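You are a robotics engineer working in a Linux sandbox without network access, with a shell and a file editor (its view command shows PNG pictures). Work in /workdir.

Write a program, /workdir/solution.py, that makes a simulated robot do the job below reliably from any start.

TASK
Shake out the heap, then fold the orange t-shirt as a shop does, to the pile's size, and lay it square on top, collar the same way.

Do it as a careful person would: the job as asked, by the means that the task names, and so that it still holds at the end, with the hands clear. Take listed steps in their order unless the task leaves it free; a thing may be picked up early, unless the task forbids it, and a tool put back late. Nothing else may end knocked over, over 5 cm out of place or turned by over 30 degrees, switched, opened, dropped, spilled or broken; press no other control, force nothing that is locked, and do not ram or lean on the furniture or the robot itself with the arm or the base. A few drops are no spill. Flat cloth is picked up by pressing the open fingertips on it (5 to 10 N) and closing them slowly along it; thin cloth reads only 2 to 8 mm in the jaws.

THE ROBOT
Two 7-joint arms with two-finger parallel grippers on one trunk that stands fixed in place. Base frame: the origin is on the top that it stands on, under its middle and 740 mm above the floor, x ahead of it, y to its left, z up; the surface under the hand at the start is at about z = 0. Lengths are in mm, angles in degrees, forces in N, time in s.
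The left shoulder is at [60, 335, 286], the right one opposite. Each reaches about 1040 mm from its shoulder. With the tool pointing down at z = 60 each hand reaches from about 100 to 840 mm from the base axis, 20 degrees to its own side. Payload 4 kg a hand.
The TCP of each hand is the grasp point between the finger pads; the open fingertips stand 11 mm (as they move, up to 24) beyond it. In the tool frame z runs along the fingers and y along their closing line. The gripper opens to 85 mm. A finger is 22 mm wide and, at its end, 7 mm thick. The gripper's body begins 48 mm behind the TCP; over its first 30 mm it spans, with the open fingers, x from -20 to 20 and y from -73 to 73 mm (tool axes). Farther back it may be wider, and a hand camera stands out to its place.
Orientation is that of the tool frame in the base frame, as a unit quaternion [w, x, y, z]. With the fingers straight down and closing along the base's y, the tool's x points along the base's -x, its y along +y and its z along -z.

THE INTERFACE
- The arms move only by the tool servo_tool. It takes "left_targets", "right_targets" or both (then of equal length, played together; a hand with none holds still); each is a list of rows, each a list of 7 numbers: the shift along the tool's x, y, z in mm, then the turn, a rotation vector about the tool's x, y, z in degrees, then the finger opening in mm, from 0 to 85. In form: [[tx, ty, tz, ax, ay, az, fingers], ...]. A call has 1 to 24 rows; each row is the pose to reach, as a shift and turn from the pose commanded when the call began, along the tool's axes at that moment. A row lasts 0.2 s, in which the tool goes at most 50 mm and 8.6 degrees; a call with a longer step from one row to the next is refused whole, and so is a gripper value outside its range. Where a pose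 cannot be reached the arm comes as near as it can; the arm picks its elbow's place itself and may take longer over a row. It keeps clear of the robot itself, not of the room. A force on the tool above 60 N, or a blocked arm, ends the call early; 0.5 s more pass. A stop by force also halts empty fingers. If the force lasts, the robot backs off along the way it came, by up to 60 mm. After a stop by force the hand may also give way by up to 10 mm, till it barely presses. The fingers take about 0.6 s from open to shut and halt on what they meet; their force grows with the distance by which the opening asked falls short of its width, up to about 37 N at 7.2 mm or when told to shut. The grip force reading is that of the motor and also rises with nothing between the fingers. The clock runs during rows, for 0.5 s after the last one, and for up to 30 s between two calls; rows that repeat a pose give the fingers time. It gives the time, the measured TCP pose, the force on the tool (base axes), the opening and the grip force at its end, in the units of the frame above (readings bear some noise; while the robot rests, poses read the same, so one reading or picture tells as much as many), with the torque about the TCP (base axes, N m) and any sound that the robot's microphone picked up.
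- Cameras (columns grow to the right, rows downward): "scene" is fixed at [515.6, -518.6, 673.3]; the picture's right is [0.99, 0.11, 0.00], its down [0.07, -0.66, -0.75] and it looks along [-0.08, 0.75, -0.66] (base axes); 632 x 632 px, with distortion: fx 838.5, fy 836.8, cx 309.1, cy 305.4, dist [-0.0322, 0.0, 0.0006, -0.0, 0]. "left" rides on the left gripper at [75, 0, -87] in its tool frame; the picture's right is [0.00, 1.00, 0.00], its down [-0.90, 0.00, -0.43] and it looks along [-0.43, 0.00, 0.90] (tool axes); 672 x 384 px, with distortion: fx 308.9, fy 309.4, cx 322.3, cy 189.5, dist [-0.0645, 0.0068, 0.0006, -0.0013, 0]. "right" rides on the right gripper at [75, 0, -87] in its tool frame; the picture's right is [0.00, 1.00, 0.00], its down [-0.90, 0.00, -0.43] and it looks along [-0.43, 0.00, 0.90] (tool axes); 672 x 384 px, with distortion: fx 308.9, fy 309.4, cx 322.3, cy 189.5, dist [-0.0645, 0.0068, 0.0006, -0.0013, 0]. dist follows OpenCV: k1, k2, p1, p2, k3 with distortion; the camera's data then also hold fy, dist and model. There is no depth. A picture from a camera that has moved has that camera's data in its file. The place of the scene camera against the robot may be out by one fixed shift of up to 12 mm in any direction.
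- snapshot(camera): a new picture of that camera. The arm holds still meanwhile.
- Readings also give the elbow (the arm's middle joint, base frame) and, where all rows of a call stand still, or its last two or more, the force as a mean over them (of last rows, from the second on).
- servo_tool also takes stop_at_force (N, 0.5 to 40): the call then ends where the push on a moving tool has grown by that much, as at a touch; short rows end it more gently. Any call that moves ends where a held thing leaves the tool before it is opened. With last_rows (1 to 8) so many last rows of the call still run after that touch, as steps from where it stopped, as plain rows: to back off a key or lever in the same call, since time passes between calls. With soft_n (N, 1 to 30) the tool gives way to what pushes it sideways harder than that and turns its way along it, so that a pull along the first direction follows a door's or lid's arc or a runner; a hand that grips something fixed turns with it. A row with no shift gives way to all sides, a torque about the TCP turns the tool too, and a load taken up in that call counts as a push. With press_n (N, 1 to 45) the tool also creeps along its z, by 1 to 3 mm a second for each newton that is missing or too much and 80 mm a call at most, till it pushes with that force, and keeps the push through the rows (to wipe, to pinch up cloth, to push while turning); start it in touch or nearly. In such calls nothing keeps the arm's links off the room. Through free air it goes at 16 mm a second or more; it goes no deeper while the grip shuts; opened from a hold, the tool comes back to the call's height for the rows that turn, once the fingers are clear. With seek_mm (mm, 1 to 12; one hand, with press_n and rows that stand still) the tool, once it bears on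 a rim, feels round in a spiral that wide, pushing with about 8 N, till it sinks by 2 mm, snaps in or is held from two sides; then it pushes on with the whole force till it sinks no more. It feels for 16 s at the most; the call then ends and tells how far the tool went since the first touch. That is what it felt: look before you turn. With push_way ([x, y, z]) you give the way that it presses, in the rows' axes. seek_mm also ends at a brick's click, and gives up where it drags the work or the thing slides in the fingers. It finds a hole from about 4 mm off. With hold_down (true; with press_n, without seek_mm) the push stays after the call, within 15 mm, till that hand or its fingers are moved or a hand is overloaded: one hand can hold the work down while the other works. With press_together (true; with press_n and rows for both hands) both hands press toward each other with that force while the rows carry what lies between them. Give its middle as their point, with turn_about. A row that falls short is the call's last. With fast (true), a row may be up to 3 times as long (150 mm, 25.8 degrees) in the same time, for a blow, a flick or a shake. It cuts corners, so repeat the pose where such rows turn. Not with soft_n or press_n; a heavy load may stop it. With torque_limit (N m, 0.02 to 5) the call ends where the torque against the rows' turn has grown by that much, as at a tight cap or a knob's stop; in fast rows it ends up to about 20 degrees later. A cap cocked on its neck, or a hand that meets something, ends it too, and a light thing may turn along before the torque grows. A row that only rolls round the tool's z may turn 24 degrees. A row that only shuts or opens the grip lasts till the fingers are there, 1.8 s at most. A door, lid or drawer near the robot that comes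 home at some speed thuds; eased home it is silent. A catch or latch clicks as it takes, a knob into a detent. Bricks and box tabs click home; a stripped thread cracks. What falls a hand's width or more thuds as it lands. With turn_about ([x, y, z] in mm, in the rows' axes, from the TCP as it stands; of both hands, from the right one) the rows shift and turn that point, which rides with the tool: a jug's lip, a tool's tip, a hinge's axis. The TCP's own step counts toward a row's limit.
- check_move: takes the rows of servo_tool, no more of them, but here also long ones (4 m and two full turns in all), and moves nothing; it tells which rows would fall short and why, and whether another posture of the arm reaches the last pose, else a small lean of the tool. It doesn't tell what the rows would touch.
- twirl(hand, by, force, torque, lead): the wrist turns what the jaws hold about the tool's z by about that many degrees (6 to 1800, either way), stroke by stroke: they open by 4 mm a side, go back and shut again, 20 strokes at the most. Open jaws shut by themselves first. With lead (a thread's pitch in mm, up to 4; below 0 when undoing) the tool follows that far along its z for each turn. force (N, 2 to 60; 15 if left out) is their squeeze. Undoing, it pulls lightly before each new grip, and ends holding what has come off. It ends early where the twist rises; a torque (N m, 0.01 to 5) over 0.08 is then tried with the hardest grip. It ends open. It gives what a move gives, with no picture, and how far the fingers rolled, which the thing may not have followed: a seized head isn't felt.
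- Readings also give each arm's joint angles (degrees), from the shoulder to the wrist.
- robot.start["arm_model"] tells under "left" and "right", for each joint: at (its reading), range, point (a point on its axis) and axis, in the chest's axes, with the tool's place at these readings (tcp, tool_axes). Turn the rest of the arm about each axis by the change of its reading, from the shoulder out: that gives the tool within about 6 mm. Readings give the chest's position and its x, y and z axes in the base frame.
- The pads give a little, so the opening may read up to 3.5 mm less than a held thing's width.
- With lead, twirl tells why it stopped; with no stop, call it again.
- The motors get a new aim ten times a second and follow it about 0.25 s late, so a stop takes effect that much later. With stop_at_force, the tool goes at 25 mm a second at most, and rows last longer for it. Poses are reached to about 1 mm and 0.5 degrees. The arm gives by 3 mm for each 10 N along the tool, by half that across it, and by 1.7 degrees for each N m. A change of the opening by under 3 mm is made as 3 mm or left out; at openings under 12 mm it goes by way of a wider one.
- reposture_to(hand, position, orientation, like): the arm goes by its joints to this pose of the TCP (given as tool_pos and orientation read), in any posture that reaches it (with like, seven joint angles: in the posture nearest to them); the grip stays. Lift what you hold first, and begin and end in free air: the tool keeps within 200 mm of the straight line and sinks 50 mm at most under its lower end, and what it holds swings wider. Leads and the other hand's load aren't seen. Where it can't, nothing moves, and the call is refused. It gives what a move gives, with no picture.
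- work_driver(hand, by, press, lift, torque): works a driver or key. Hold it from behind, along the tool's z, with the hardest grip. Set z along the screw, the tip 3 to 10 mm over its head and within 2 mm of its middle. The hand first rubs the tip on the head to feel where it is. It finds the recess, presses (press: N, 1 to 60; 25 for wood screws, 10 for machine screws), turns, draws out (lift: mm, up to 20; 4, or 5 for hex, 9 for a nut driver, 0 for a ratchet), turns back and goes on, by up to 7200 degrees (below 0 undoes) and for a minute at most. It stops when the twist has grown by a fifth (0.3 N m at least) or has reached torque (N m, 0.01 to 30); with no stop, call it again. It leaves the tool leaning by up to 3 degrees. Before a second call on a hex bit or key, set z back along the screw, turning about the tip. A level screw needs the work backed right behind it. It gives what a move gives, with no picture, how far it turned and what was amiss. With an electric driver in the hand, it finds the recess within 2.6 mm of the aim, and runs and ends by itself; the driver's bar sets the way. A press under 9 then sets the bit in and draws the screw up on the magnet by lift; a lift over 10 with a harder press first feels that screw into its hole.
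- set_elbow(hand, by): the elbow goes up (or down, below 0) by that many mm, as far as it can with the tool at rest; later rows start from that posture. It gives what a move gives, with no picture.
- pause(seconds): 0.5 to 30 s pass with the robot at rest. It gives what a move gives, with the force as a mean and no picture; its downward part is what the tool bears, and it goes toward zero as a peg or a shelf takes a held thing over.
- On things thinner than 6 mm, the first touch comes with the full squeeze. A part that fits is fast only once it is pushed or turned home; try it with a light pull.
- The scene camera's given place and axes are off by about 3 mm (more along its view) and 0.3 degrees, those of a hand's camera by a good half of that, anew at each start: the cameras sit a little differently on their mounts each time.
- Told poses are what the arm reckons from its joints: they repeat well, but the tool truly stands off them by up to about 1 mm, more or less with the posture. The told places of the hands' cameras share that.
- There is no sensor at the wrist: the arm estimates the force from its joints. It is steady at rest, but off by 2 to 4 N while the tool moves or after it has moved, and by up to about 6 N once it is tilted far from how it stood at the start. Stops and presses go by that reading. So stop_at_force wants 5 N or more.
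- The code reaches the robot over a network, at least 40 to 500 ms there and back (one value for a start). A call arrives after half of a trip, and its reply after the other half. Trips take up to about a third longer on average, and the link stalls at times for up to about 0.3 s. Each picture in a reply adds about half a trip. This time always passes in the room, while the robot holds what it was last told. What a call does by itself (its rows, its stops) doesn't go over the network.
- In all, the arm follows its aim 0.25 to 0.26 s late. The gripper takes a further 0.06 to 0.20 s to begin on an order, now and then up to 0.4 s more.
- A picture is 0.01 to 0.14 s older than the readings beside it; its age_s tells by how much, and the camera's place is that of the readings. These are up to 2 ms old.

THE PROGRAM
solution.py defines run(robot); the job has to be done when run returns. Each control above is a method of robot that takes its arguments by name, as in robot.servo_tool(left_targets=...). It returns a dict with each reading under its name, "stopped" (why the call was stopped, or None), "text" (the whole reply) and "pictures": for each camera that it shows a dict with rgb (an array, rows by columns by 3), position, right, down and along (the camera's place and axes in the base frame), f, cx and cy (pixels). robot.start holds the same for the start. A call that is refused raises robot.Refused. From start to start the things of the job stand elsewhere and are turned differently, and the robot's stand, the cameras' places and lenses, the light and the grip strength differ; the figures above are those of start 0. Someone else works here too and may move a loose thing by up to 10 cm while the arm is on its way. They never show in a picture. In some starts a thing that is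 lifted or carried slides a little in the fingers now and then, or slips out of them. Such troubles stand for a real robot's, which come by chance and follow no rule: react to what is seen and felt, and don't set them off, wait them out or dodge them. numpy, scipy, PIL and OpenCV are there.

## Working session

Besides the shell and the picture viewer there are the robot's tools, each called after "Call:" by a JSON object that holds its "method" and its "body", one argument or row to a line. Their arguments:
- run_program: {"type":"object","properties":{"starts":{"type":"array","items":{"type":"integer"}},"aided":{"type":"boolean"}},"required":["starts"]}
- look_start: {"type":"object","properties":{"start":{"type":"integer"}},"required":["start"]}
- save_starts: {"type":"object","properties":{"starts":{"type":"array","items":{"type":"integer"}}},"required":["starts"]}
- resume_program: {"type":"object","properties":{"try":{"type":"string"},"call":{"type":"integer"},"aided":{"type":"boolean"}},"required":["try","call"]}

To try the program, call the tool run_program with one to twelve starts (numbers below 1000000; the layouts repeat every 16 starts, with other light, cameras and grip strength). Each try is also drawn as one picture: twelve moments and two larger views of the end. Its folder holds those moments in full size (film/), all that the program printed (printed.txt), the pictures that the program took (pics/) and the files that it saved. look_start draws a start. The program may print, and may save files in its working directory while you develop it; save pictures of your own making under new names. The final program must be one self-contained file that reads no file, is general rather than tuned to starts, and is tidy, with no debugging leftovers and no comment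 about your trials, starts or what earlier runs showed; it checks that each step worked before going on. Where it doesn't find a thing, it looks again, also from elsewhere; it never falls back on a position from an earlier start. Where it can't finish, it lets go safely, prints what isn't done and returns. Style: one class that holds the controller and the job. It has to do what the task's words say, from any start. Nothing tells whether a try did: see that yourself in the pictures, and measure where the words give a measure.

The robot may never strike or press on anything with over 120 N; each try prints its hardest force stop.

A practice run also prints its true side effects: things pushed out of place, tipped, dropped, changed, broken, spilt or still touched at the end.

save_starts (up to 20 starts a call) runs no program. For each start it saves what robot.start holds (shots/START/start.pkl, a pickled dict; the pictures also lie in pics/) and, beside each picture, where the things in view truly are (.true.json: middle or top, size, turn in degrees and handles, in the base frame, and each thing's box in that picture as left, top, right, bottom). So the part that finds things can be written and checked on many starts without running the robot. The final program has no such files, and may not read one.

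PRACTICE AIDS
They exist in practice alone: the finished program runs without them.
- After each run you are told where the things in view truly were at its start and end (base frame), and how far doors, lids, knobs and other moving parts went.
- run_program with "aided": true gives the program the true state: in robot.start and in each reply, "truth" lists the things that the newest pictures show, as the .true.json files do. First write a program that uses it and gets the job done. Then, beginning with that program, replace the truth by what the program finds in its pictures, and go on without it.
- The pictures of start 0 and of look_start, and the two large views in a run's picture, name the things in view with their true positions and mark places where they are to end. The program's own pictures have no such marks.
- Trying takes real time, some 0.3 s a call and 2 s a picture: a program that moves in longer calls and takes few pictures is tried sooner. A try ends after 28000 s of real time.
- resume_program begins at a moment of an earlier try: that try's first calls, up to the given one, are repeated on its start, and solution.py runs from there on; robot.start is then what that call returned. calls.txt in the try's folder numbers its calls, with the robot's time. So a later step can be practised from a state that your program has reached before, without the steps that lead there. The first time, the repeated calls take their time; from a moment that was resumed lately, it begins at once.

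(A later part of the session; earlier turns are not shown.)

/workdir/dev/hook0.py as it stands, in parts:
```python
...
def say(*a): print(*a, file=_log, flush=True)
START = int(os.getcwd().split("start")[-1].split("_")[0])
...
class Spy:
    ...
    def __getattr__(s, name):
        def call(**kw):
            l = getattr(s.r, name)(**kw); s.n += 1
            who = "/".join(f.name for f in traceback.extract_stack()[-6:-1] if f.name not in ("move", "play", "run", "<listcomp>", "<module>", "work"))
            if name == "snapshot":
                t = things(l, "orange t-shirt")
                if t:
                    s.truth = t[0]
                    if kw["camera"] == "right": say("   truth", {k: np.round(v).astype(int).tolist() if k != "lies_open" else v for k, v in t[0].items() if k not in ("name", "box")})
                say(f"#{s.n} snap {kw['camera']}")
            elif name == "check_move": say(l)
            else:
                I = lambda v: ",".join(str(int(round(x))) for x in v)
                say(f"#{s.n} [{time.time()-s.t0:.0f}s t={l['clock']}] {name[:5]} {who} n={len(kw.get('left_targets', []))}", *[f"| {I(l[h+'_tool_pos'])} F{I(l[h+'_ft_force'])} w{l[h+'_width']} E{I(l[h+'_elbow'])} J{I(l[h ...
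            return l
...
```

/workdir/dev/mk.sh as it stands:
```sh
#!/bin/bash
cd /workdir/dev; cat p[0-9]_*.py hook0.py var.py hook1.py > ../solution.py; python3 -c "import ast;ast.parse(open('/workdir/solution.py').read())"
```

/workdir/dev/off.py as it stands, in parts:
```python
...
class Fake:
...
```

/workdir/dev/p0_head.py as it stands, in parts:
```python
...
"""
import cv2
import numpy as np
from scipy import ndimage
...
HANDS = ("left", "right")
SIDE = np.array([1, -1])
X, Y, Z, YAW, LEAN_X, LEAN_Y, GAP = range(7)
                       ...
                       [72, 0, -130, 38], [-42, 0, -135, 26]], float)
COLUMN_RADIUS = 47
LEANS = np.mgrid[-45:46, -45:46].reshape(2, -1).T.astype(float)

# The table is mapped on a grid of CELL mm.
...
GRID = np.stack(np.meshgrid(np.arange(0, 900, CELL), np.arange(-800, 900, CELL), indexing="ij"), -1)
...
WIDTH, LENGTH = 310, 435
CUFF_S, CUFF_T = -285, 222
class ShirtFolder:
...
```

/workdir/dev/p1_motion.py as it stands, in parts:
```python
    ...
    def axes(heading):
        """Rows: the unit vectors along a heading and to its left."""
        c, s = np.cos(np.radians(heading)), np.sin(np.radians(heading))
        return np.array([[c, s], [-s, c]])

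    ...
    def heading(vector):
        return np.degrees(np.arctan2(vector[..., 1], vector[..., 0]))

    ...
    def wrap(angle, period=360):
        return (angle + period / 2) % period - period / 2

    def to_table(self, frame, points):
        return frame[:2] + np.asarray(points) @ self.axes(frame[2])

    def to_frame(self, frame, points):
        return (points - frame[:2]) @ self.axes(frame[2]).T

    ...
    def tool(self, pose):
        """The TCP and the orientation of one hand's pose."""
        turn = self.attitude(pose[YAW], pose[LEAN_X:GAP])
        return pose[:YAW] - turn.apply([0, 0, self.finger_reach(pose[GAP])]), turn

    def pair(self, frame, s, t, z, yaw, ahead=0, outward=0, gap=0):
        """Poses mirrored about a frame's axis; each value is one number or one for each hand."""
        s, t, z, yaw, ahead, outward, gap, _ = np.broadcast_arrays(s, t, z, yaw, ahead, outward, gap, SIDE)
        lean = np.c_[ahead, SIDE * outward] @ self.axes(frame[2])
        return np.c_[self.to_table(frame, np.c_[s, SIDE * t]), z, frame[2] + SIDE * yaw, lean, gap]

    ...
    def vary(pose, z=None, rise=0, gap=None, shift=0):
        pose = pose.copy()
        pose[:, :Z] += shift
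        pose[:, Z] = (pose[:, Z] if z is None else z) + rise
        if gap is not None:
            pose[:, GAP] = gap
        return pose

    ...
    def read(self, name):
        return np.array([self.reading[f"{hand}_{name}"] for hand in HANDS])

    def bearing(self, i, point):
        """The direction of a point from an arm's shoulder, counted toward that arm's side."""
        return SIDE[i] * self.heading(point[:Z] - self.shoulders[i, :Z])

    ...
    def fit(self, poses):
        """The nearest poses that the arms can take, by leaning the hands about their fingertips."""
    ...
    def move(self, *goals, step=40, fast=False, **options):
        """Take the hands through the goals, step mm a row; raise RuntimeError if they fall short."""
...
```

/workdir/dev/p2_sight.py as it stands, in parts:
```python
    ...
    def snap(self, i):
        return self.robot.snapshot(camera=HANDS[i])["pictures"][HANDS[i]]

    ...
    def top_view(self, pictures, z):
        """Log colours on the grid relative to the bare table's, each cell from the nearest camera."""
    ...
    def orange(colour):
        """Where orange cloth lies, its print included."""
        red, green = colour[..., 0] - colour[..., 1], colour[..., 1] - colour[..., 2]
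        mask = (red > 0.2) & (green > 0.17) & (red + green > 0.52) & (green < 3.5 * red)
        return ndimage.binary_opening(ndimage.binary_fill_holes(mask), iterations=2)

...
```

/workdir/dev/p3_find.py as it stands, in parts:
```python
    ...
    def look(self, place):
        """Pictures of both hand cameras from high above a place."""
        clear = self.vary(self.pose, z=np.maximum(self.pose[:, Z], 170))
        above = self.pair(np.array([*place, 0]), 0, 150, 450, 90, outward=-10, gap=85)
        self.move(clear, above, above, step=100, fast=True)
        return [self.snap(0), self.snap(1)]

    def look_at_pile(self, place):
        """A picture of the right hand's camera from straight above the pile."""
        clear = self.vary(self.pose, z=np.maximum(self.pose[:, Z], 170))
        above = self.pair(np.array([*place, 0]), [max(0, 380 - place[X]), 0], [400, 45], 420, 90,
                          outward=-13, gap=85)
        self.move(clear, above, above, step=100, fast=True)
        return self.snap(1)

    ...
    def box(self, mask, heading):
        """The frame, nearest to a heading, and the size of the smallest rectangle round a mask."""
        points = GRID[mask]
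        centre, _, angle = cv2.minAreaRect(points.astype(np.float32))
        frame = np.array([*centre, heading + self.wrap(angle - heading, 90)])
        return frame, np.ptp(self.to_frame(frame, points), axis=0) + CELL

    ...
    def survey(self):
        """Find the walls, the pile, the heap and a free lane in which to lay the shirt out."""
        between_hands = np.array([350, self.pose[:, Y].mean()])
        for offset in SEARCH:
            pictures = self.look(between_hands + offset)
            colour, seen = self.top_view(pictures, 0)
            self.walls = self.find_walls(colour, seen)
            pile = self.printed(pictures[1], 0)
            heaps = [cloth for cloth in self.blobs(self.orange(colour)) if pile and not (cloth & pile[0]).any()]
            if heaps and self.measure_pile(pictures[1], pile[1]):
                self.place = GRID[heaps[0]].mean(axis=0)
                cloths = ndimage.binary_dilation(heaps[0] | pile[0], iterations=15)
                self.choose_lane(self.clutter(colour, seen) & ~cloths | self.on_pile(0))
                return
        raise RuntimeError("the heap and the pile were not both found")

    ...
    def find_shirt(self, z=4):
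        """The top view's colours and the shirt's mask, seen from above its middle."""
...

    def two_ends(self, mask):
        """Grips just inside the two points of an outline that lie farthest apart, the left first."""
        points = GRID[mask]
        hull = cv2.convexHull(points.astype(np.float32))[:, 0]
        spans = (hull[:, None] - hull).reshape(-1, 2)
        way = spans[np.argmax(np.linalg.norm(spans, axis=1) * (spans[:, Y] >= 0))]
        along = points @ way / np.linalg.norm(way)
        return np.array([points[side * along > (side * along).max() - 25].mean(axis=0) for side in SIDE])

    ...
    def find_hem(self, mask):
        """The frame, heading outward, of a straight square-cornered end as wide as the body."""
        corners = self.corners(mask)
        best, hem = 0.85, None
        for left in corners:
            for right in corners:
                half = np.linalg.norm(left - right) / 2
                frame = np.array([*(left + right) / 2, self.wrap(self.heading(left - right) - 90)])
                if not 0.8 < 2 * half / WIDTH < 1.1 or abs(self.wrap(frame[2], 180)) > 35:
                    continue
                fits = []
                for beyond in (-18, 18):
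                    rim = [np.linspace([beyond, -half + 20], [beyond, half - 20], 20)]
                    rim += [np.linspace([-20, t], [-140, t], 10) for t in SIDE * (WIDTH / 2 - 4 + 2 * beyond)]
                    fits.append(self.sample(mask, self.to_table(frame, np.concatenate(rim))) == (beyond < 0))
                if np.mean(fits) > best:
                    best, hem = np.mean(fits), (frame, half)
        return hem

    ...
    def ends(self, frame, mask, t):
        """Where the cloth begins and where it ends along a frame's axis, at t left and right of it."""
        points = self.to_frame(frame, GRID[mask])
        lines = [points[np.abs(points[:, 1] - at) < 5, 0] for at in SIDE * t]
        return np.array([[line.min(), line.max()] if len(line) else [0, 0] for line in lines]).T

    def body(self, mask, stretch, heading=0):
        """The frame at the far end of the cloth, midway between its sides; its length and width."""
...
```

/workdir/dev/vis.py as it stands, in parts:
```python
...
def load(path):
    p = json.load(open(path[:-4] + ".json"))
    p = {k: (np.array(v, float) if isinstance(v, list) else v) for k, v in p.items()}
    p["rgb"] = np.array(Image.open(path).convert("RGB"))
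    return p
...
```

```bash
cd /workdir/dev && for d in /workdir/runs/011*; do echo ${d##*_} $(grep -E "spread_by_ends n=" $d/log.txt | sed -n 2p | grep -oE "\| [-0-9,]+ F[-0-9,]+ w[0-9.]+" | tr '\n' ' '); done; grep -h "spread_by" /workdir/runs/011_start58/log.txt | head -9 | cut -c1-190; grep -l "STOP" /workdir/runs/00[3-9]*/log.txt | head -30 | xargs grep -h STOP | grep -iv reach | cut -c1-250 | head -8
```

```text
start48 | 300,214,465 F1,-1,0 w2.0 | 301,-185,464 F0,1,-2 w3.6
start49 | 300,192,465 F0,-2,0 w2.3 | 301,-208,465 F0,1,-1 w3.0
start50 | 301,241,466 F-3,-3,-2 w2.6 | 300,-160,464 F-3,0,-1 w3.8
start51 | 301,192,465 F0,-3,1 w2.0 | 300,-208,465 F-1,-1,0 w4.0
start52 | 300,197,465 F1,-1,0 w1.8 | 300,-203,465 F-1,1,0 w3.8
start53 | 301,192,466 F0,-3,-1 w1.3 | 301,-208,466 F2,0,0 w4.1
start54 | 301,157,465 F-1,-3,0 w4.8 | 300,-242,464 F-1,2,1 w5.6
start55 | 300,402,465 F0,0,0 w1.4 | 301,2,464 F2,1,0 w3.6
start56 | 300,415,465 F0,-3,1 w1.4 | 300,15,464 F1,1,0 w2.5
start58 | 300,352,465 F-1,-2,0 w3.2 | 300,-48,465 F-1,1,-1 w6.1
start59 | 299,154,464 F1,-1,-2 w1.6 | 301,-247,465 F0,0,0 w4.7
start61 | 300,289,464 F-2,0,-2 w2.0 | 300,-112,464 F1,3,-2 w3.2
#9 [22s t=15.8] servo shake_out/spread_by_ends/pinch n=7 | 429,249,95 F0,0,1 w32.0 E321,520,556 J117,58,57,88 | 497,46,94 F1,0,-1 w32.0 E389,-233,530 J75,37,63,119 
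#10 [44s t=17.5] servo shake_out/spread_by_ends/pinch n=5 | 429,248,27 F0,0,5 w32.0 E360,513,518 J120,69,50,81 | 497,46,27 F-2,-1,4 w32.0 E407,-221,498 J78,41,56,117 
#11 [128s t=20.2] servo shake_out/spread_by_ends/pinch n=7 | 434,234,28 F0,1,5 w3.2 E360,515,515 J120,70,48,80 | 492,60,28 F0,-1,6 w6.1 E410,-224,495 J78,40,54,118 
#12 [162s t=21.1] servo shake_out/spread_by_ends/pinch n=1 | 433,235,38 F1,0,-1 w3.2 E355,516,522 J119,68,49,81 | 492,59,38 F-1,0,1 w6.1 E407,-226,501 J77,39,56,118 
#13 [316s t=24.5] servo shake_out/spread_by_ends n=13 | 301,258,465 F0,1,-1 w3.2 E139,504,661 J83,25,110,106 | 300,46,466 F0,-1,-1 w6.1 E220,-238,664 J51,22,110,107 
#14 [487s t=29.8] servo shake_out/spread_by_ends n=19 | 300,352,465 F-1,-2,0 w3.2 E78,537,652 J84,26,112,101 | 300,-48,465 F-1,1,-1 w6.1 E161,-319,694 J67,12,104,118 
#15 [561s t=32.5] servo shake_out/spread_by_ends/shake_and_lay n=6 | 299,344,520 F0,-1,-2 w3.2 E52,477,680 J72,20,117,114 | 299,-41,520 F1,1,-1 w6.1 E177,-302,689 J53,16,115,116 
#16 [695s t=38.1] servo shake_out/spread_by_ends/shake_and_lay n=24 | 564,343,45 F-1,0,0 w3.2 E357,507,526 J92,50,56,106 | 565,-40,44 F1,-2,2 w4.5 E408,-260,513 J74,35,59,122 
#17 [739s t=40.2] servo spread_by_ends/shake_and_lay/let_go n=5 | 564,343,104 F0,1,-1 w35.8 E332,504,555 J90,45,62,110 | 564,-40,104 F0,-1,-2 w36.5 E389,-268,540 J72,33,66,123 
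[1011s t=108.3] STOP L [628, 77, 128] F[-1.5, -0.2, -1.6] w3.1 g3.5 J[6, 55, -27, 59, 10, 69, 84] R [631, -65, 132] F[0.8, 1.1, -0.6] w2.5 g30.8 J[8, 55, -25, 57, 8, 70, 84] stopped in row 17 (right hand): the arm was blocked (forearm on something ou
[1022s t=110.2] STOP L [630, 76, 157] F[-2.9, -2.6, 1.8] w30.4 g0.0 J[6, 53, -27, 58, 9, 72, 84] R [627, -66, 151] F[0.1, 0.3, -0.1] w30.4 g0.0 J[8, 54, -26, 56, 8, 73, 84] stopped in row 3 (right hand): the force on the tool passed its limit at 60 N
[1025s t=111.4] STOP L [628, 78, 158] F[-5.2, -1.8, -1.4] w44.3 g0.1 J[6, 53, -27, 58, 9, 72, 84] R [621, -68, 151] F[0.0, 1.0, 0.6] w43.7 g0.1 J[8, 54, -26, 56, 8, 74, 84] stopped in row 2 (right hand): the arm was blocked (forearm on something outs
[998s t=110.3] STOP L [608, 124, 125] F[1.2, -1.0, -0.8] w2.3 g17.6 J[22, 47, 16, 72, -27, 66, 106] R [620, -64, 133] F[0.4, 1.0, -1.0] w3.1 g20.0 J[30, 53, 26, 60, -34, 76, 113] stopped in row 13 (right hand): the arm was blocked (forearm on somethi
[931s t=89.2] STOP L [652, 43, 112] F[-2.6, -1.5, -3.3] w4.0 g32.2 J[25, 55, -4, 55, 5, 67, 154] R [646, -135, 105] F[-0.3, -2.6, -0.4] w4.0 g27.6 J[-5, 67, -65, 61, 58, 82, 128] stopped in row 14 (right hand): the arm was blocked (forearm on somethi
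[895s t=68.6] STOP L [361, 203, 140] F[-0.5, -3.3, 0.2] w29.2 g0.0 J[-24, 34, -68, 122, 43, 52, 112] R [340, 17, 73] F[-1.3, -1.6, 0.9] w4.4 g11.1 J[46, 49, -21, 85, 26, 70, 102] stopped in row 1 (left hand): the arm was blocked (upper arm on somethi
[634s t=48.0] STOP L [620, 144, 48] F[-1.0, -0.6, 0.7] w4.5 g8.3 J[33, 55, 29, 74, -28, 59, 46] R [620, -127, 48] F[-1.2, -0.3, -0.1] w2.8 g3.2 J[28, 54, 15, 71, -15, 57, 35] stopped in row 22 (left hand): the force on the tool passed its limit at 60
[1080s t=117.0] STOP L [640, 93, 94] F[-1.4, 2.4, -1.3] w41.5 g0.0 J[14, 58, -21, 56, 19, 71, 152] R [644, -83, 140] F[1.3, -0.9, -7.2] w41.5 g0.1 J[11, 57, -32, 52, 28, 78, 139] stopped in row 2 (left hand): the arm was blocked (forearm on something
```

```bash
cd /workdir/dev && cp p4_job.py old/p4_011.py && python - <<'E'
s=open('p3_find.py').read()
s=s.replace("if not 0.8 < 2 * half / WIDTH < 1.1 or","if not 0.72 < 2 * half / WIDTH < 1.1 or")
s=s.replace('''        self.move(clear, above, above, step=100, fast=True)
        return [self.snap(0), self.snap(1)]''','''        self.move(clear, above, above, step=100, fast=True)
        self.ease_arms()
        return [self.snap(0), self.snap(1)]''')
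s=s.replace('''    def two_ends(self, mask):
        """Grips just inside the two points of an outline that lie farthest apart, the left first."""
        points = GRID[mask]
        hull = cv2.convexHull(points.astype(np.float32))[:, 0]
        spans = (hull[:, None] - hull).reshape(-1, 2)
        way = spans[np.argmax(np.linalg.norm(spans, axis=1) * (spans[:, Y] >= 0))]
        along = points @ way / np.linalg.norm(way)
''','''    def two_ends(self, mask, way=None):
        """Grips just inside the outermost points along a way, else the longest one; the left first."""
        points = GRID[mask]
        if way is None:
            hull = cv2.convexHull(points.astype(np.float32))[:, 0]
            way = max((hull[:, None] - hull).reshape(-1, 2), key=np.linalg.norm)
        along = points @ self.axes(self.heading(way) % 180)[0]
''')
s=s.replace('''        between_hands = np.array([350, self.pose[:, Y].mean()])
''','''        between_hands = np.array([350, self.pose[:, Y].mean()])
        self.ease_arms()
''')
open('p3_find.py','w').write(s)
s=open('p1_motion.py').read()
s=s.rstrip("\n")+'''

    def ease_arms(self):
        """Bring each elbow back to where it keeps clear of the wall and of the other arm."""
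        for i, swing in enumerate(ELBOW_SWING):
            joints = self.read("joint angles")[i]
            if abs(joints[2] - swing) > 20:
                tcp, turn = self.tool(self.pose[i])
                like = [0.75 * swing - self.bearing(i, tcp), abs(joints[1]), swing, joints[3], 0, *joints[5:]]
                with suppress(self.robot.Refused):
                    self.reading = self.robot.reposture_to(hand=HANDS[i], position=tcp.tolist(), like=np.array(like).tolist(),
                                                           orientation=np.roll(turn.as_quat(), 1).tolist())

'''
open('p1_motion.py','w').write(s)
s=open('p0_head.py').read()
s=s.replace("import cv2\n","from contextlib import suppress\n\nimport cv2\n").replace("COLUMN_RADIUS = 47\n","COLUMN_RADIUS = 47\nELBOW_SWING = (0, -40)\n")
open('p0_head.py','w').write(s)
s=open('hook0.py').read()
s=s.replace("""say(f"#{s.n} snap {kw['camera']}")""","""say(f"#{s.n} snap {kw['camera']} {who.split('/snap')[0].split('/')[-1]}")""").replace("""[3:])}" for h""",""")}" for h""")
open('hook0.py','w').write(s)
E
cat > p4_job.py <<'E'
    # ---- Handling cloth ----

    def sideways(self, frame):
        """For each hand, the way from its side toward a frame's axis."""
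        return -np.outer(SIDE, self.axes(frame[2])[1])

    def lengthways(self, frame):
        return np.tile(self.axes(frame[2])[0], (2, 1))

    def pinch(self, edges, inward, depth=22, thickness=2, force=7, busy=np.array([True, True])):
        """Take hold of two edges of cloth, depth mm inward of them; tell whether both hands hold.

        The inner finger pins the cloth while the outer one slides along the table and turns the edge up.
        """
        width = depth + 10

        def closing(share):
            gap = width * (1 - share)
            poses = self.vary(edges, z=thickness, gap=gap, shift=inward * (depth - gap / 2))
            poses[:, LEAN_X:GAP] += inward * np.degrees(np.arcsin(thickness / (max(gap, 13) + 7)))
            poses = self.fit(poses)
            for pose, way, needed in zip(poses, inward, busy):
                across, along, _ = self.tool(pose)[1].as_matrix().T
                rise = along[Z] * np.sign(along[:Z] @ way) * (gap / 2 + 3.5)
                pose[Z] = max(rise, thickness - rise) + 5 * abs(across[Z]) if needed else 70
            return poses

        start = closing(0)
        self.move(self.vary(start, z=190), self.vary(start, z=70), step=100, fast=True)
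        free = self.read("ft_force")[:, Z]
        self.move(*[self.vary(start, rise=rise) for rise in (14, 6, 2, 0)])
        press = np.clip(0.3 * (force + free - self.read("ft_force")[:, Z]), -6, 7)
        self.move(*[self.vary(closing(share), rise=-press) for share in (*np.linspace(0, 1 - 13 / width, 5), 1, 1)])
        self.move(self.vary(self.pose, rise=12))
        holds = np.all(self.read("width")[busy] > 0.8)
        if not holds:
            self.let_go(-inward, 0)
        return holds

    def release(self, poses, onward, comb, gap=26):
        """Poses that open the jaws onward, then comb the edge that they held flat that way."""
        return [self.vary(poses, gap=gap, rise=rise, shift=onward * (gap / 2 + share * comb))
                for rise, share in ((1, 0), (2, 0), (3, 0.3), (4, 0.65), (6, 1), (25, 1), (65, 1))]

    def let_go(self, onward, comb):
        self.move(*self.release(self.pose, onward, comb))

    def shake_and_lay(self, half, yaw, end, drop):
        """Shake the shirt, which hangs drop mm, then lay it down away from the robot, the hands ending at x = end."""
        def hands(x, z):
            return self.pair(self.lane * [0, 1, 0], x, half, z, yaw)

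        first = max(end + 40 - drop, 125)
        self.move(*[hands(max(first, 300), z) for z in (480, 425, 495, 425, 495, 495)], step=140, fast=True)
        self.move(hands(first, drop + 45), hands(first, drop), hands(first + 15, drop - 40), hands(end - 20, 50),
                  hands(end, 16), step=35)
        self.robot.snapshot(camera="scene")
        self.let_go(self.lengthways(self.lane), OPT["comb"])

    # ---- The job ----

    def spread_by_ends(self, ends):
        """Take the cloth by two ends, draw them apart till it is taut, shake it and lay it out."""
        frame = np.array([*ends.mean(axis=0), self.heading(ends[0] - ends[1]) - 90])
        half = np.linalg.norm(ends[0] - ends[1]) / 2
        if not self.pinch(self.pair(frame, 0, half + 6, 0, 0), self.sideways(frame)):
            return
        aloft = np.array([300, self.lane[Y], 0])
        self.move(self.vary(self.pose, z=160), self.pair(aloft, 0, half - 16, 440, 0))
        try:
            for reach, step in ((CUFF_T - 35, 5), (CUFF_T + 10, 3)):
                self.move(self.pair(aloft, 0, max(half - 16, reach), 440, 0), step=step, stop_at_force=6)
        except RuntimeError:
            if np.any(self.read("width") < 0.8):
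                raise
        end = min(self.walls[X] - 80, 620)
        self.shake_and_lay(np.ptp(self.pose[:, Y]) / 2 - 10, 0, end, 370)
        self.place = np.array([end - 130, self.lane[Y]])

    def spread_by_hem(self, frame, half):
        """Take the shirt by the corners of its hem, shake it and lay it out in the lane."""
        half -= 16
        away = np.array([*frame[:2], self.wrap(frame[2], 180)])
        if not self.pinch(self.pair(away, 0, half, 0, 90), -self.lengthways(frame)):
            return
        self.move(self.pair(np.array([380, self.lane[Y], 0]), 0, half - 2, 250, 90),
                  self.pair(np.array([300, self.lane[Y], 0]), 0, half - 2, 470, 90))
        self.shake_and_lay(half - 2, 90, self.lane[X] - 24, LENGTH - 10)
        self.place = self.lane[:2] - [210, 0]

    def shake_out(self):
        """Open the shirt until it lies flat and face down with its collar toward the robot."""
        for tries in range(6):
            colour, mask = self.find_shirt()
            hem = self.find_hem(mask)
            frame, length, width = self.body(mask, (30, 200))
            say("hem", hem, mask.sum() * 4, frame, length, width)
            least = 0.96 - 0.008 * tries
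            if length > least * LENGTH and width > least * WIDTH and abs(frame[2]) < 20:
                return mask
            if hem is None:
                self.spread_by_ends(self.two_ends(mask))
            elif abs(hem[0][2]) > 90 and 2 * hem[1] > 0.9 * WIDTH:
                self.spread_by_hem(*hem)
            else:
                self.spread_by_ends(self.two_ends(mask, self.axes(hem[0][2])[1]))
        raise RuntimeError("the shirt did not come to lie open")

    def turn_flaps(self, frame, line, height, slant=0):
        """One hand after the other carries what it holds over its fold line and lets go."""
        s, t = (self.to_frame(frame, self.pose[:, :Z]) * np.c_[[1, 1], SIDE]).T
        for i in range(2):
            arc = [self.pair(frame, s + slant * share, line + (t - line) * np.cos(np.pi * share),
                             8 + (height - 8) * share + 0.75 * (t - line) * np.sin(np.pi * share), 180)
                   for share in np.linspace(0, 1, 4 + int(np.max(t - line) / 20))[1:]]
            arc += self.release(arc[-1], self.sideways(frame), OPT["fcomb"])
            arc.append(self.pair(frame, s, 190, 110, 180, gap=26))
            self.move(*[np.where(np.arange(2)[:, None] == i, poses, self.pose) for poses in arc], step=44)

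    def fold_sides(self, mask):
        """Fold both sides and sleeves onto the back, to the pile's width."""
        frame, _, _ = self.body(mask, (30, 200))
        line = self.pile_size[1] / 2
        for s in OPT["side_s"]:
            if not self.pinch(self.pair(frame, s, self.edges(frame, mask, s), 0, 180), self.sideways(frame), depth=18):
                raise RuntimeError("a side was missed")
            self.turn_flaps(frame, line + OPT["dH"], 10)
            _, mask = self.find_shirt()
        points = self.to_frame(frame, GRID[mask])
        sleeves = [points[(side * points[:, 1] > (side * points[:, 1]).max() - 35) & (points[:, 0] < -180), 0] for side in SIDE]
        s = np.array([sleeve.mean() if len(sleeve) else CUFF_S for sleeve in sleeves])
        t = np.array([self.edges(frame, mask, s[i])[i] for i in range(2)])
        say("cuffs", s, t, [self.edges(frame, mask, -s).round().tolist() for s in (20, 100, 200)])
        if not self.pinch(self.pair(frame, s, t, 0, 180), self.sideways(frame), depth=20):
            raise RuntimeError("a cuff was missed")
        self.move(self.pair(frame, s, np.maximum(t, 210) - 20, 12, 180), step=10)
        self.turn_flaps(frame, line + OPT["dF"], 16, OPT["ds"])

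    def fold_half(self):
        _, mask = self.find_shirt(8)
        frame, length, width = self.body(mask, (30, 350))
        say("strip", frame, length, width, [self.edges(frame, mask, -s).round().tolist() for s in (20, 100, 200, 300, 360)])
        ahead = self.lengthways(frame)
        if OPT["half"] == "hem":
            t = max(self.edges(frame, mask, -25).mean() - 20, 68)
            yaw = [90, 270]
            if not self.pinch(self.pair(frame, self.ends(frame, mask, t)[1], t, 0, yaw, outward=-12), -ahead, thickness=4):
                raise RuntimeError("the hem was missed")
            s = min(40, self.walls[X] - 35 - frame[X])
            lift = [self.pair(frame, at, t, z, yaw, outward=-12) for at, z in ((-25, 60), (s, 220), (s - 90, 190))]
            self.move(*lift, lift[-1])
            colour, _ = self.top_view([self.snap(0), self.snap(1)], 4)
            points = self.to_frame(frame, GRID[self.orange(colour) & mask])
            collar = points[np.abs(points[:, 1]) < 70, 0].min()
            say("collar", collar)
            landing = collar + OPT["short"] + 22
            self.move(*[self.pair(frame, landing + at, t, z, yaw, outward=-12) for at, z in ((70, 130), (15, 65), (0, 24))])
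            self.place = self.to_table(frame, [collar + 110, 0])
            self.robot.snapshot(camera="scene")
            self.let_go(-ahead, OPT["comb"])
        else:
            t = 65
            yaw = [75, 255]
            if not self.pinch(self.pair(frame, self.ends(frame, mask, t + 4)[0], t, 0, yaw, outward=-11), ahead, thickness=3):
                raise RuntimeError("a shoulder was missed")
            s = self.to_frame(frame, self.pose[:, :Z])[:, 0]
            crease = (OPT["short"] - 25 - length) / 2
            self.move(*[self.pair(frame, crease - (crease - s) * np.cos(np.pi * share), t,
                                  3 + 28 * share + 0.7 * (crease - s) * np.sin(np.pi * share), yaw, OPT["pitch"] * min(1, 2 * share), outward=-11)
                        for share in np.linspace(0, 1, 15)[1:]], step=46)
            self.place = self.to_table(frame, [-110, 0])
            self.robot.snapshot(camera="scene")
            self.let_go(ahead, OPT["comb"])

    def stack(self):
        _, mask = self.find_shirt(12)
        frame, length, width = self.body(mask, (25, 165))
        frame[:2] = self.to_table(frame, [-length / 2, 0])
        say("packet", frame, length, width, self.box(mask, 0))
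        way = -1 if OPT["half"] == "hem" else 1
        depth = OPT["depth"]
        if way > 0:
            s = length / 2 - OPT["d"]
            yaw, out, pitch, inward, onward = 180, -20, 10, self.sideways(frame), -self.sideways(self.pile)
            edges = self.pair(frame, s, self.edges(frame, mask, s), 0, yaw)
        else:
            yaw, out, pitch, inward, onward = [90, 270], -14, OPT["pitch"], self.lengthways(frame), self.lengthways(self.pile)
            edges = self.pair(frame, self.ends(frame, mask, 71)[0], 68, 0, yaw, outward=-12)
        if not self.pinch(edges, inward, depth=depth, thickness=6, force=OPT["force"]):
            raise RuntimeError("the folded shirt was missed")
        s, t = np.abs(self.to_frame(frame, self.pose[:, :Z])).T
        hang = length / 2 + s.mean()
        self.robot.snapshot(camera="scene")
        self.move(self.pair(frame, way * (s - 25), t, 70, yaw, pitch, out),
                  self.pair(frame, way * (s - hang / 2), t, hang + 10, yaw, pitch, out),
                  self.pair(frame, way * (s - hang / 2), t, hang + self.pile_top + 40, yaw, pitch, out), step=35)
        self.robot.snapshot(camera="scene")

        def hands(back, z, pitch):
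            return self.pair(self.pile, s - back, t, self.pile_top + z, yaw, pitch, out)

        back = hang - 35 if way < 0 else 0.62 * hang
        self.move(hands(80, hang + 40, pitch), hands(back, hang + 25, pitch), step=35)
        self.snap(1)
        self.move(hands(back, hang - 10, pitch), hands(15, 55, pitch), hands(0, 20, min(pitch, 0)), step=25)
        self.snap(1)
        self.let_go(onward, OPT["comb"])

    def work(self):
        self.survey()
        say("survey", self.walls, self.pile, self.pile_size, self.pile_top, self.lane)
        self.fold_sides(self.shake_out())
        self.fold_half()
        self.stack()
        self.look_at_pile(self.pile[:2])
        say("final x")
E
cat > hook1.py <<'E'
OPT = dict(side_s=[-70], dH=-4, dF=-8, ds=0, half="hem", short=15, d=60, depth=32, force=15, comb=25, fcomb=12, pitch=-20)
def run(robot):
    OPT.update(VARIANTS.get(START, {})); say(OPT)
    np.set_printoptions(precision=1, suppress=True, legacy="1.25")
    try: ShirtFolder(Spy(robot)).work()
    except Exception: say(traceback.format_exc()[-900:])
E
cat > var.py <<'E'
C = dict(half="collar", short=18, depth=28, force=10)
VARIANTS = {
 64: dict(), 67: dict(ds=-25, depth=38), 71: dict(side_s=[-45, -190]), 72: dict(ds=-15), 73: dict(short=8, depth=28, ds=-25, pitch=0),
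 74: dict(short=22, depth=38, side_s=[-45, -170]), 75: dict(short=8, depth=36, fcomb=25), 68: dict(fcomb=0, comb=35, ds=-15),
 65: dict(C), 66: dict(C, ds=-25, d=75), 76: dict(C, side_s=[-45, -190], pitch=0), 77: dict(C, fcomb=25, comb=10, ds=-15)}
E
cat > dry.py <<'E'
from off import *
import off, time
np.set_printoptions(precision=1, suppress=True, legacy="1.25")
off.say = print
exec(open("/workdir/dev/hook1.py").read().split("def run")[0]); off.OPT = OPT
for a in sys.argv[1:]: k, v = a.split("="); OPT[k] = v if v.isalpha() else eval(v)
class Dry(Fake):
    def __init__(s):
        Fake.__init__(s, 0); s.t = 0
        P = [x for x in sorted(glob.glob("/workdir/runs/011_start48/pics/*.png")) if "/000_" not in x and "scene" not in x]
        s.pics = P[:13] + (P[11:13] if OPT.get("half") == "hem" else []) + P[13:] + P[-1:] * 9
    def snapshot(s, camera): return {"pictures": {camera: load(s.pics.pop(0))}} if camera != "scene" else None
    def reposture_to(s, **k): return s.start
    def servo_tool(s, left_targets, right_targets, fast=False, **k):
        for rows in (left_targets, right_targets):
            r = np.vstack([np.zeros(7), rows]); R = Rotation.from_rotvec(r[:, 3:6], degrees=True)
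            assert np.linalg.norm(np.diff(r[:, :3], axis=0), axis=1).max() <= 50 * (3 if fast else 1)
            assert np.degrees((R[:-1].inv() * R[1:]).magnitude()).max() <= 8.6 * (3 if fast else 1)
        s.t += 0.2 * len(rows) + 0.7
        return s.start
d = Dry(); f = ShirtFolder(d); t = time.time()
f.work(); print("sim", d.t, "cpu", time.time() - t)
E
python dry.py | cut -c1-200 && python dry.py half=collar | tail -2 && bash mk.sh
```

```text
survey [696. 484.] [ 267.4 -360.4   32.7] [223.8 185.5] 39.47519718644261 [600.   14.5   0. ]
hem None 28240 [ 656.  -109.3  -42.1] 208.72163772824143 135.8682418681911
hem (array([350. ,  35. , 177.8]), 155.11608556174951) 95008 [629.    7.9  -8.9] 293.312677495043 320.02222743351956
hem (array([602. ,  20. ,   0.8]), 148.0135128966271) 137736 [610.2  12.2  -1.5] 441.14162155333645 308.2582252663361
cuffs [-282.8 -294.6] [192.6 211.8] [[95.0, 93.0], [95.0, 95.0], [127.0, 99.0]]
strip [609.7  14.8  -0.4] 435.46021395070744 192.0350803985924 [[95.0, 93.0], [97.0, 95.0], [94.0, 98.0], [93.0, 91.0], [87.0, 85.0]]
collar -435.46018052244796
final x
sim 128.79999999999998 cpu 4.066202163696289
Traceback (most recent call last):
  File "/workdir/dev/dry.py", line 22, in <module>
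    f.work(); print("sim", d.t, "cpu", time.time() - t)
    ~~~~~~^^
  File "sol", line 646, in work
  File "sol", line 608, in stack
  File "sol", line 372, in find_shirt
RuntimeError: the shirt was not found
```

```bash
cd /workdir/dev && sed -i 's#glob.glob("/workdir/runs/011_start48/pics/\*.png")#glob.glob(f"/workdir/runs/011_start{53 if OPT.get(\x27half\x27) == \x27hem\x27 else 48}/pics/*.png")#; s#s.pics = P\[:13\].*#s.pics = P + P[-1:] * 9#' dry.py && python dry.py | tail -4 | cut -c1-200; bash mk.sh; tail -3 ../solution.py
```

```text
collar -311.89852507742853
packet [399.  -12.8   0.7] 223.07938715323928 205.07651743486917 (array([401.2, -15.7,   2.9]), array([232.7, 216. ]))
final x
sim 133.90000000000003 cpu 4.518984794616699
    np.set_printoptions(precision=1, suppress=True, legacy="1.25")
    try: ShirtFolder(Spy(robot)).work()
    except Exception: say(traceback.format_exc()[-900:])
```

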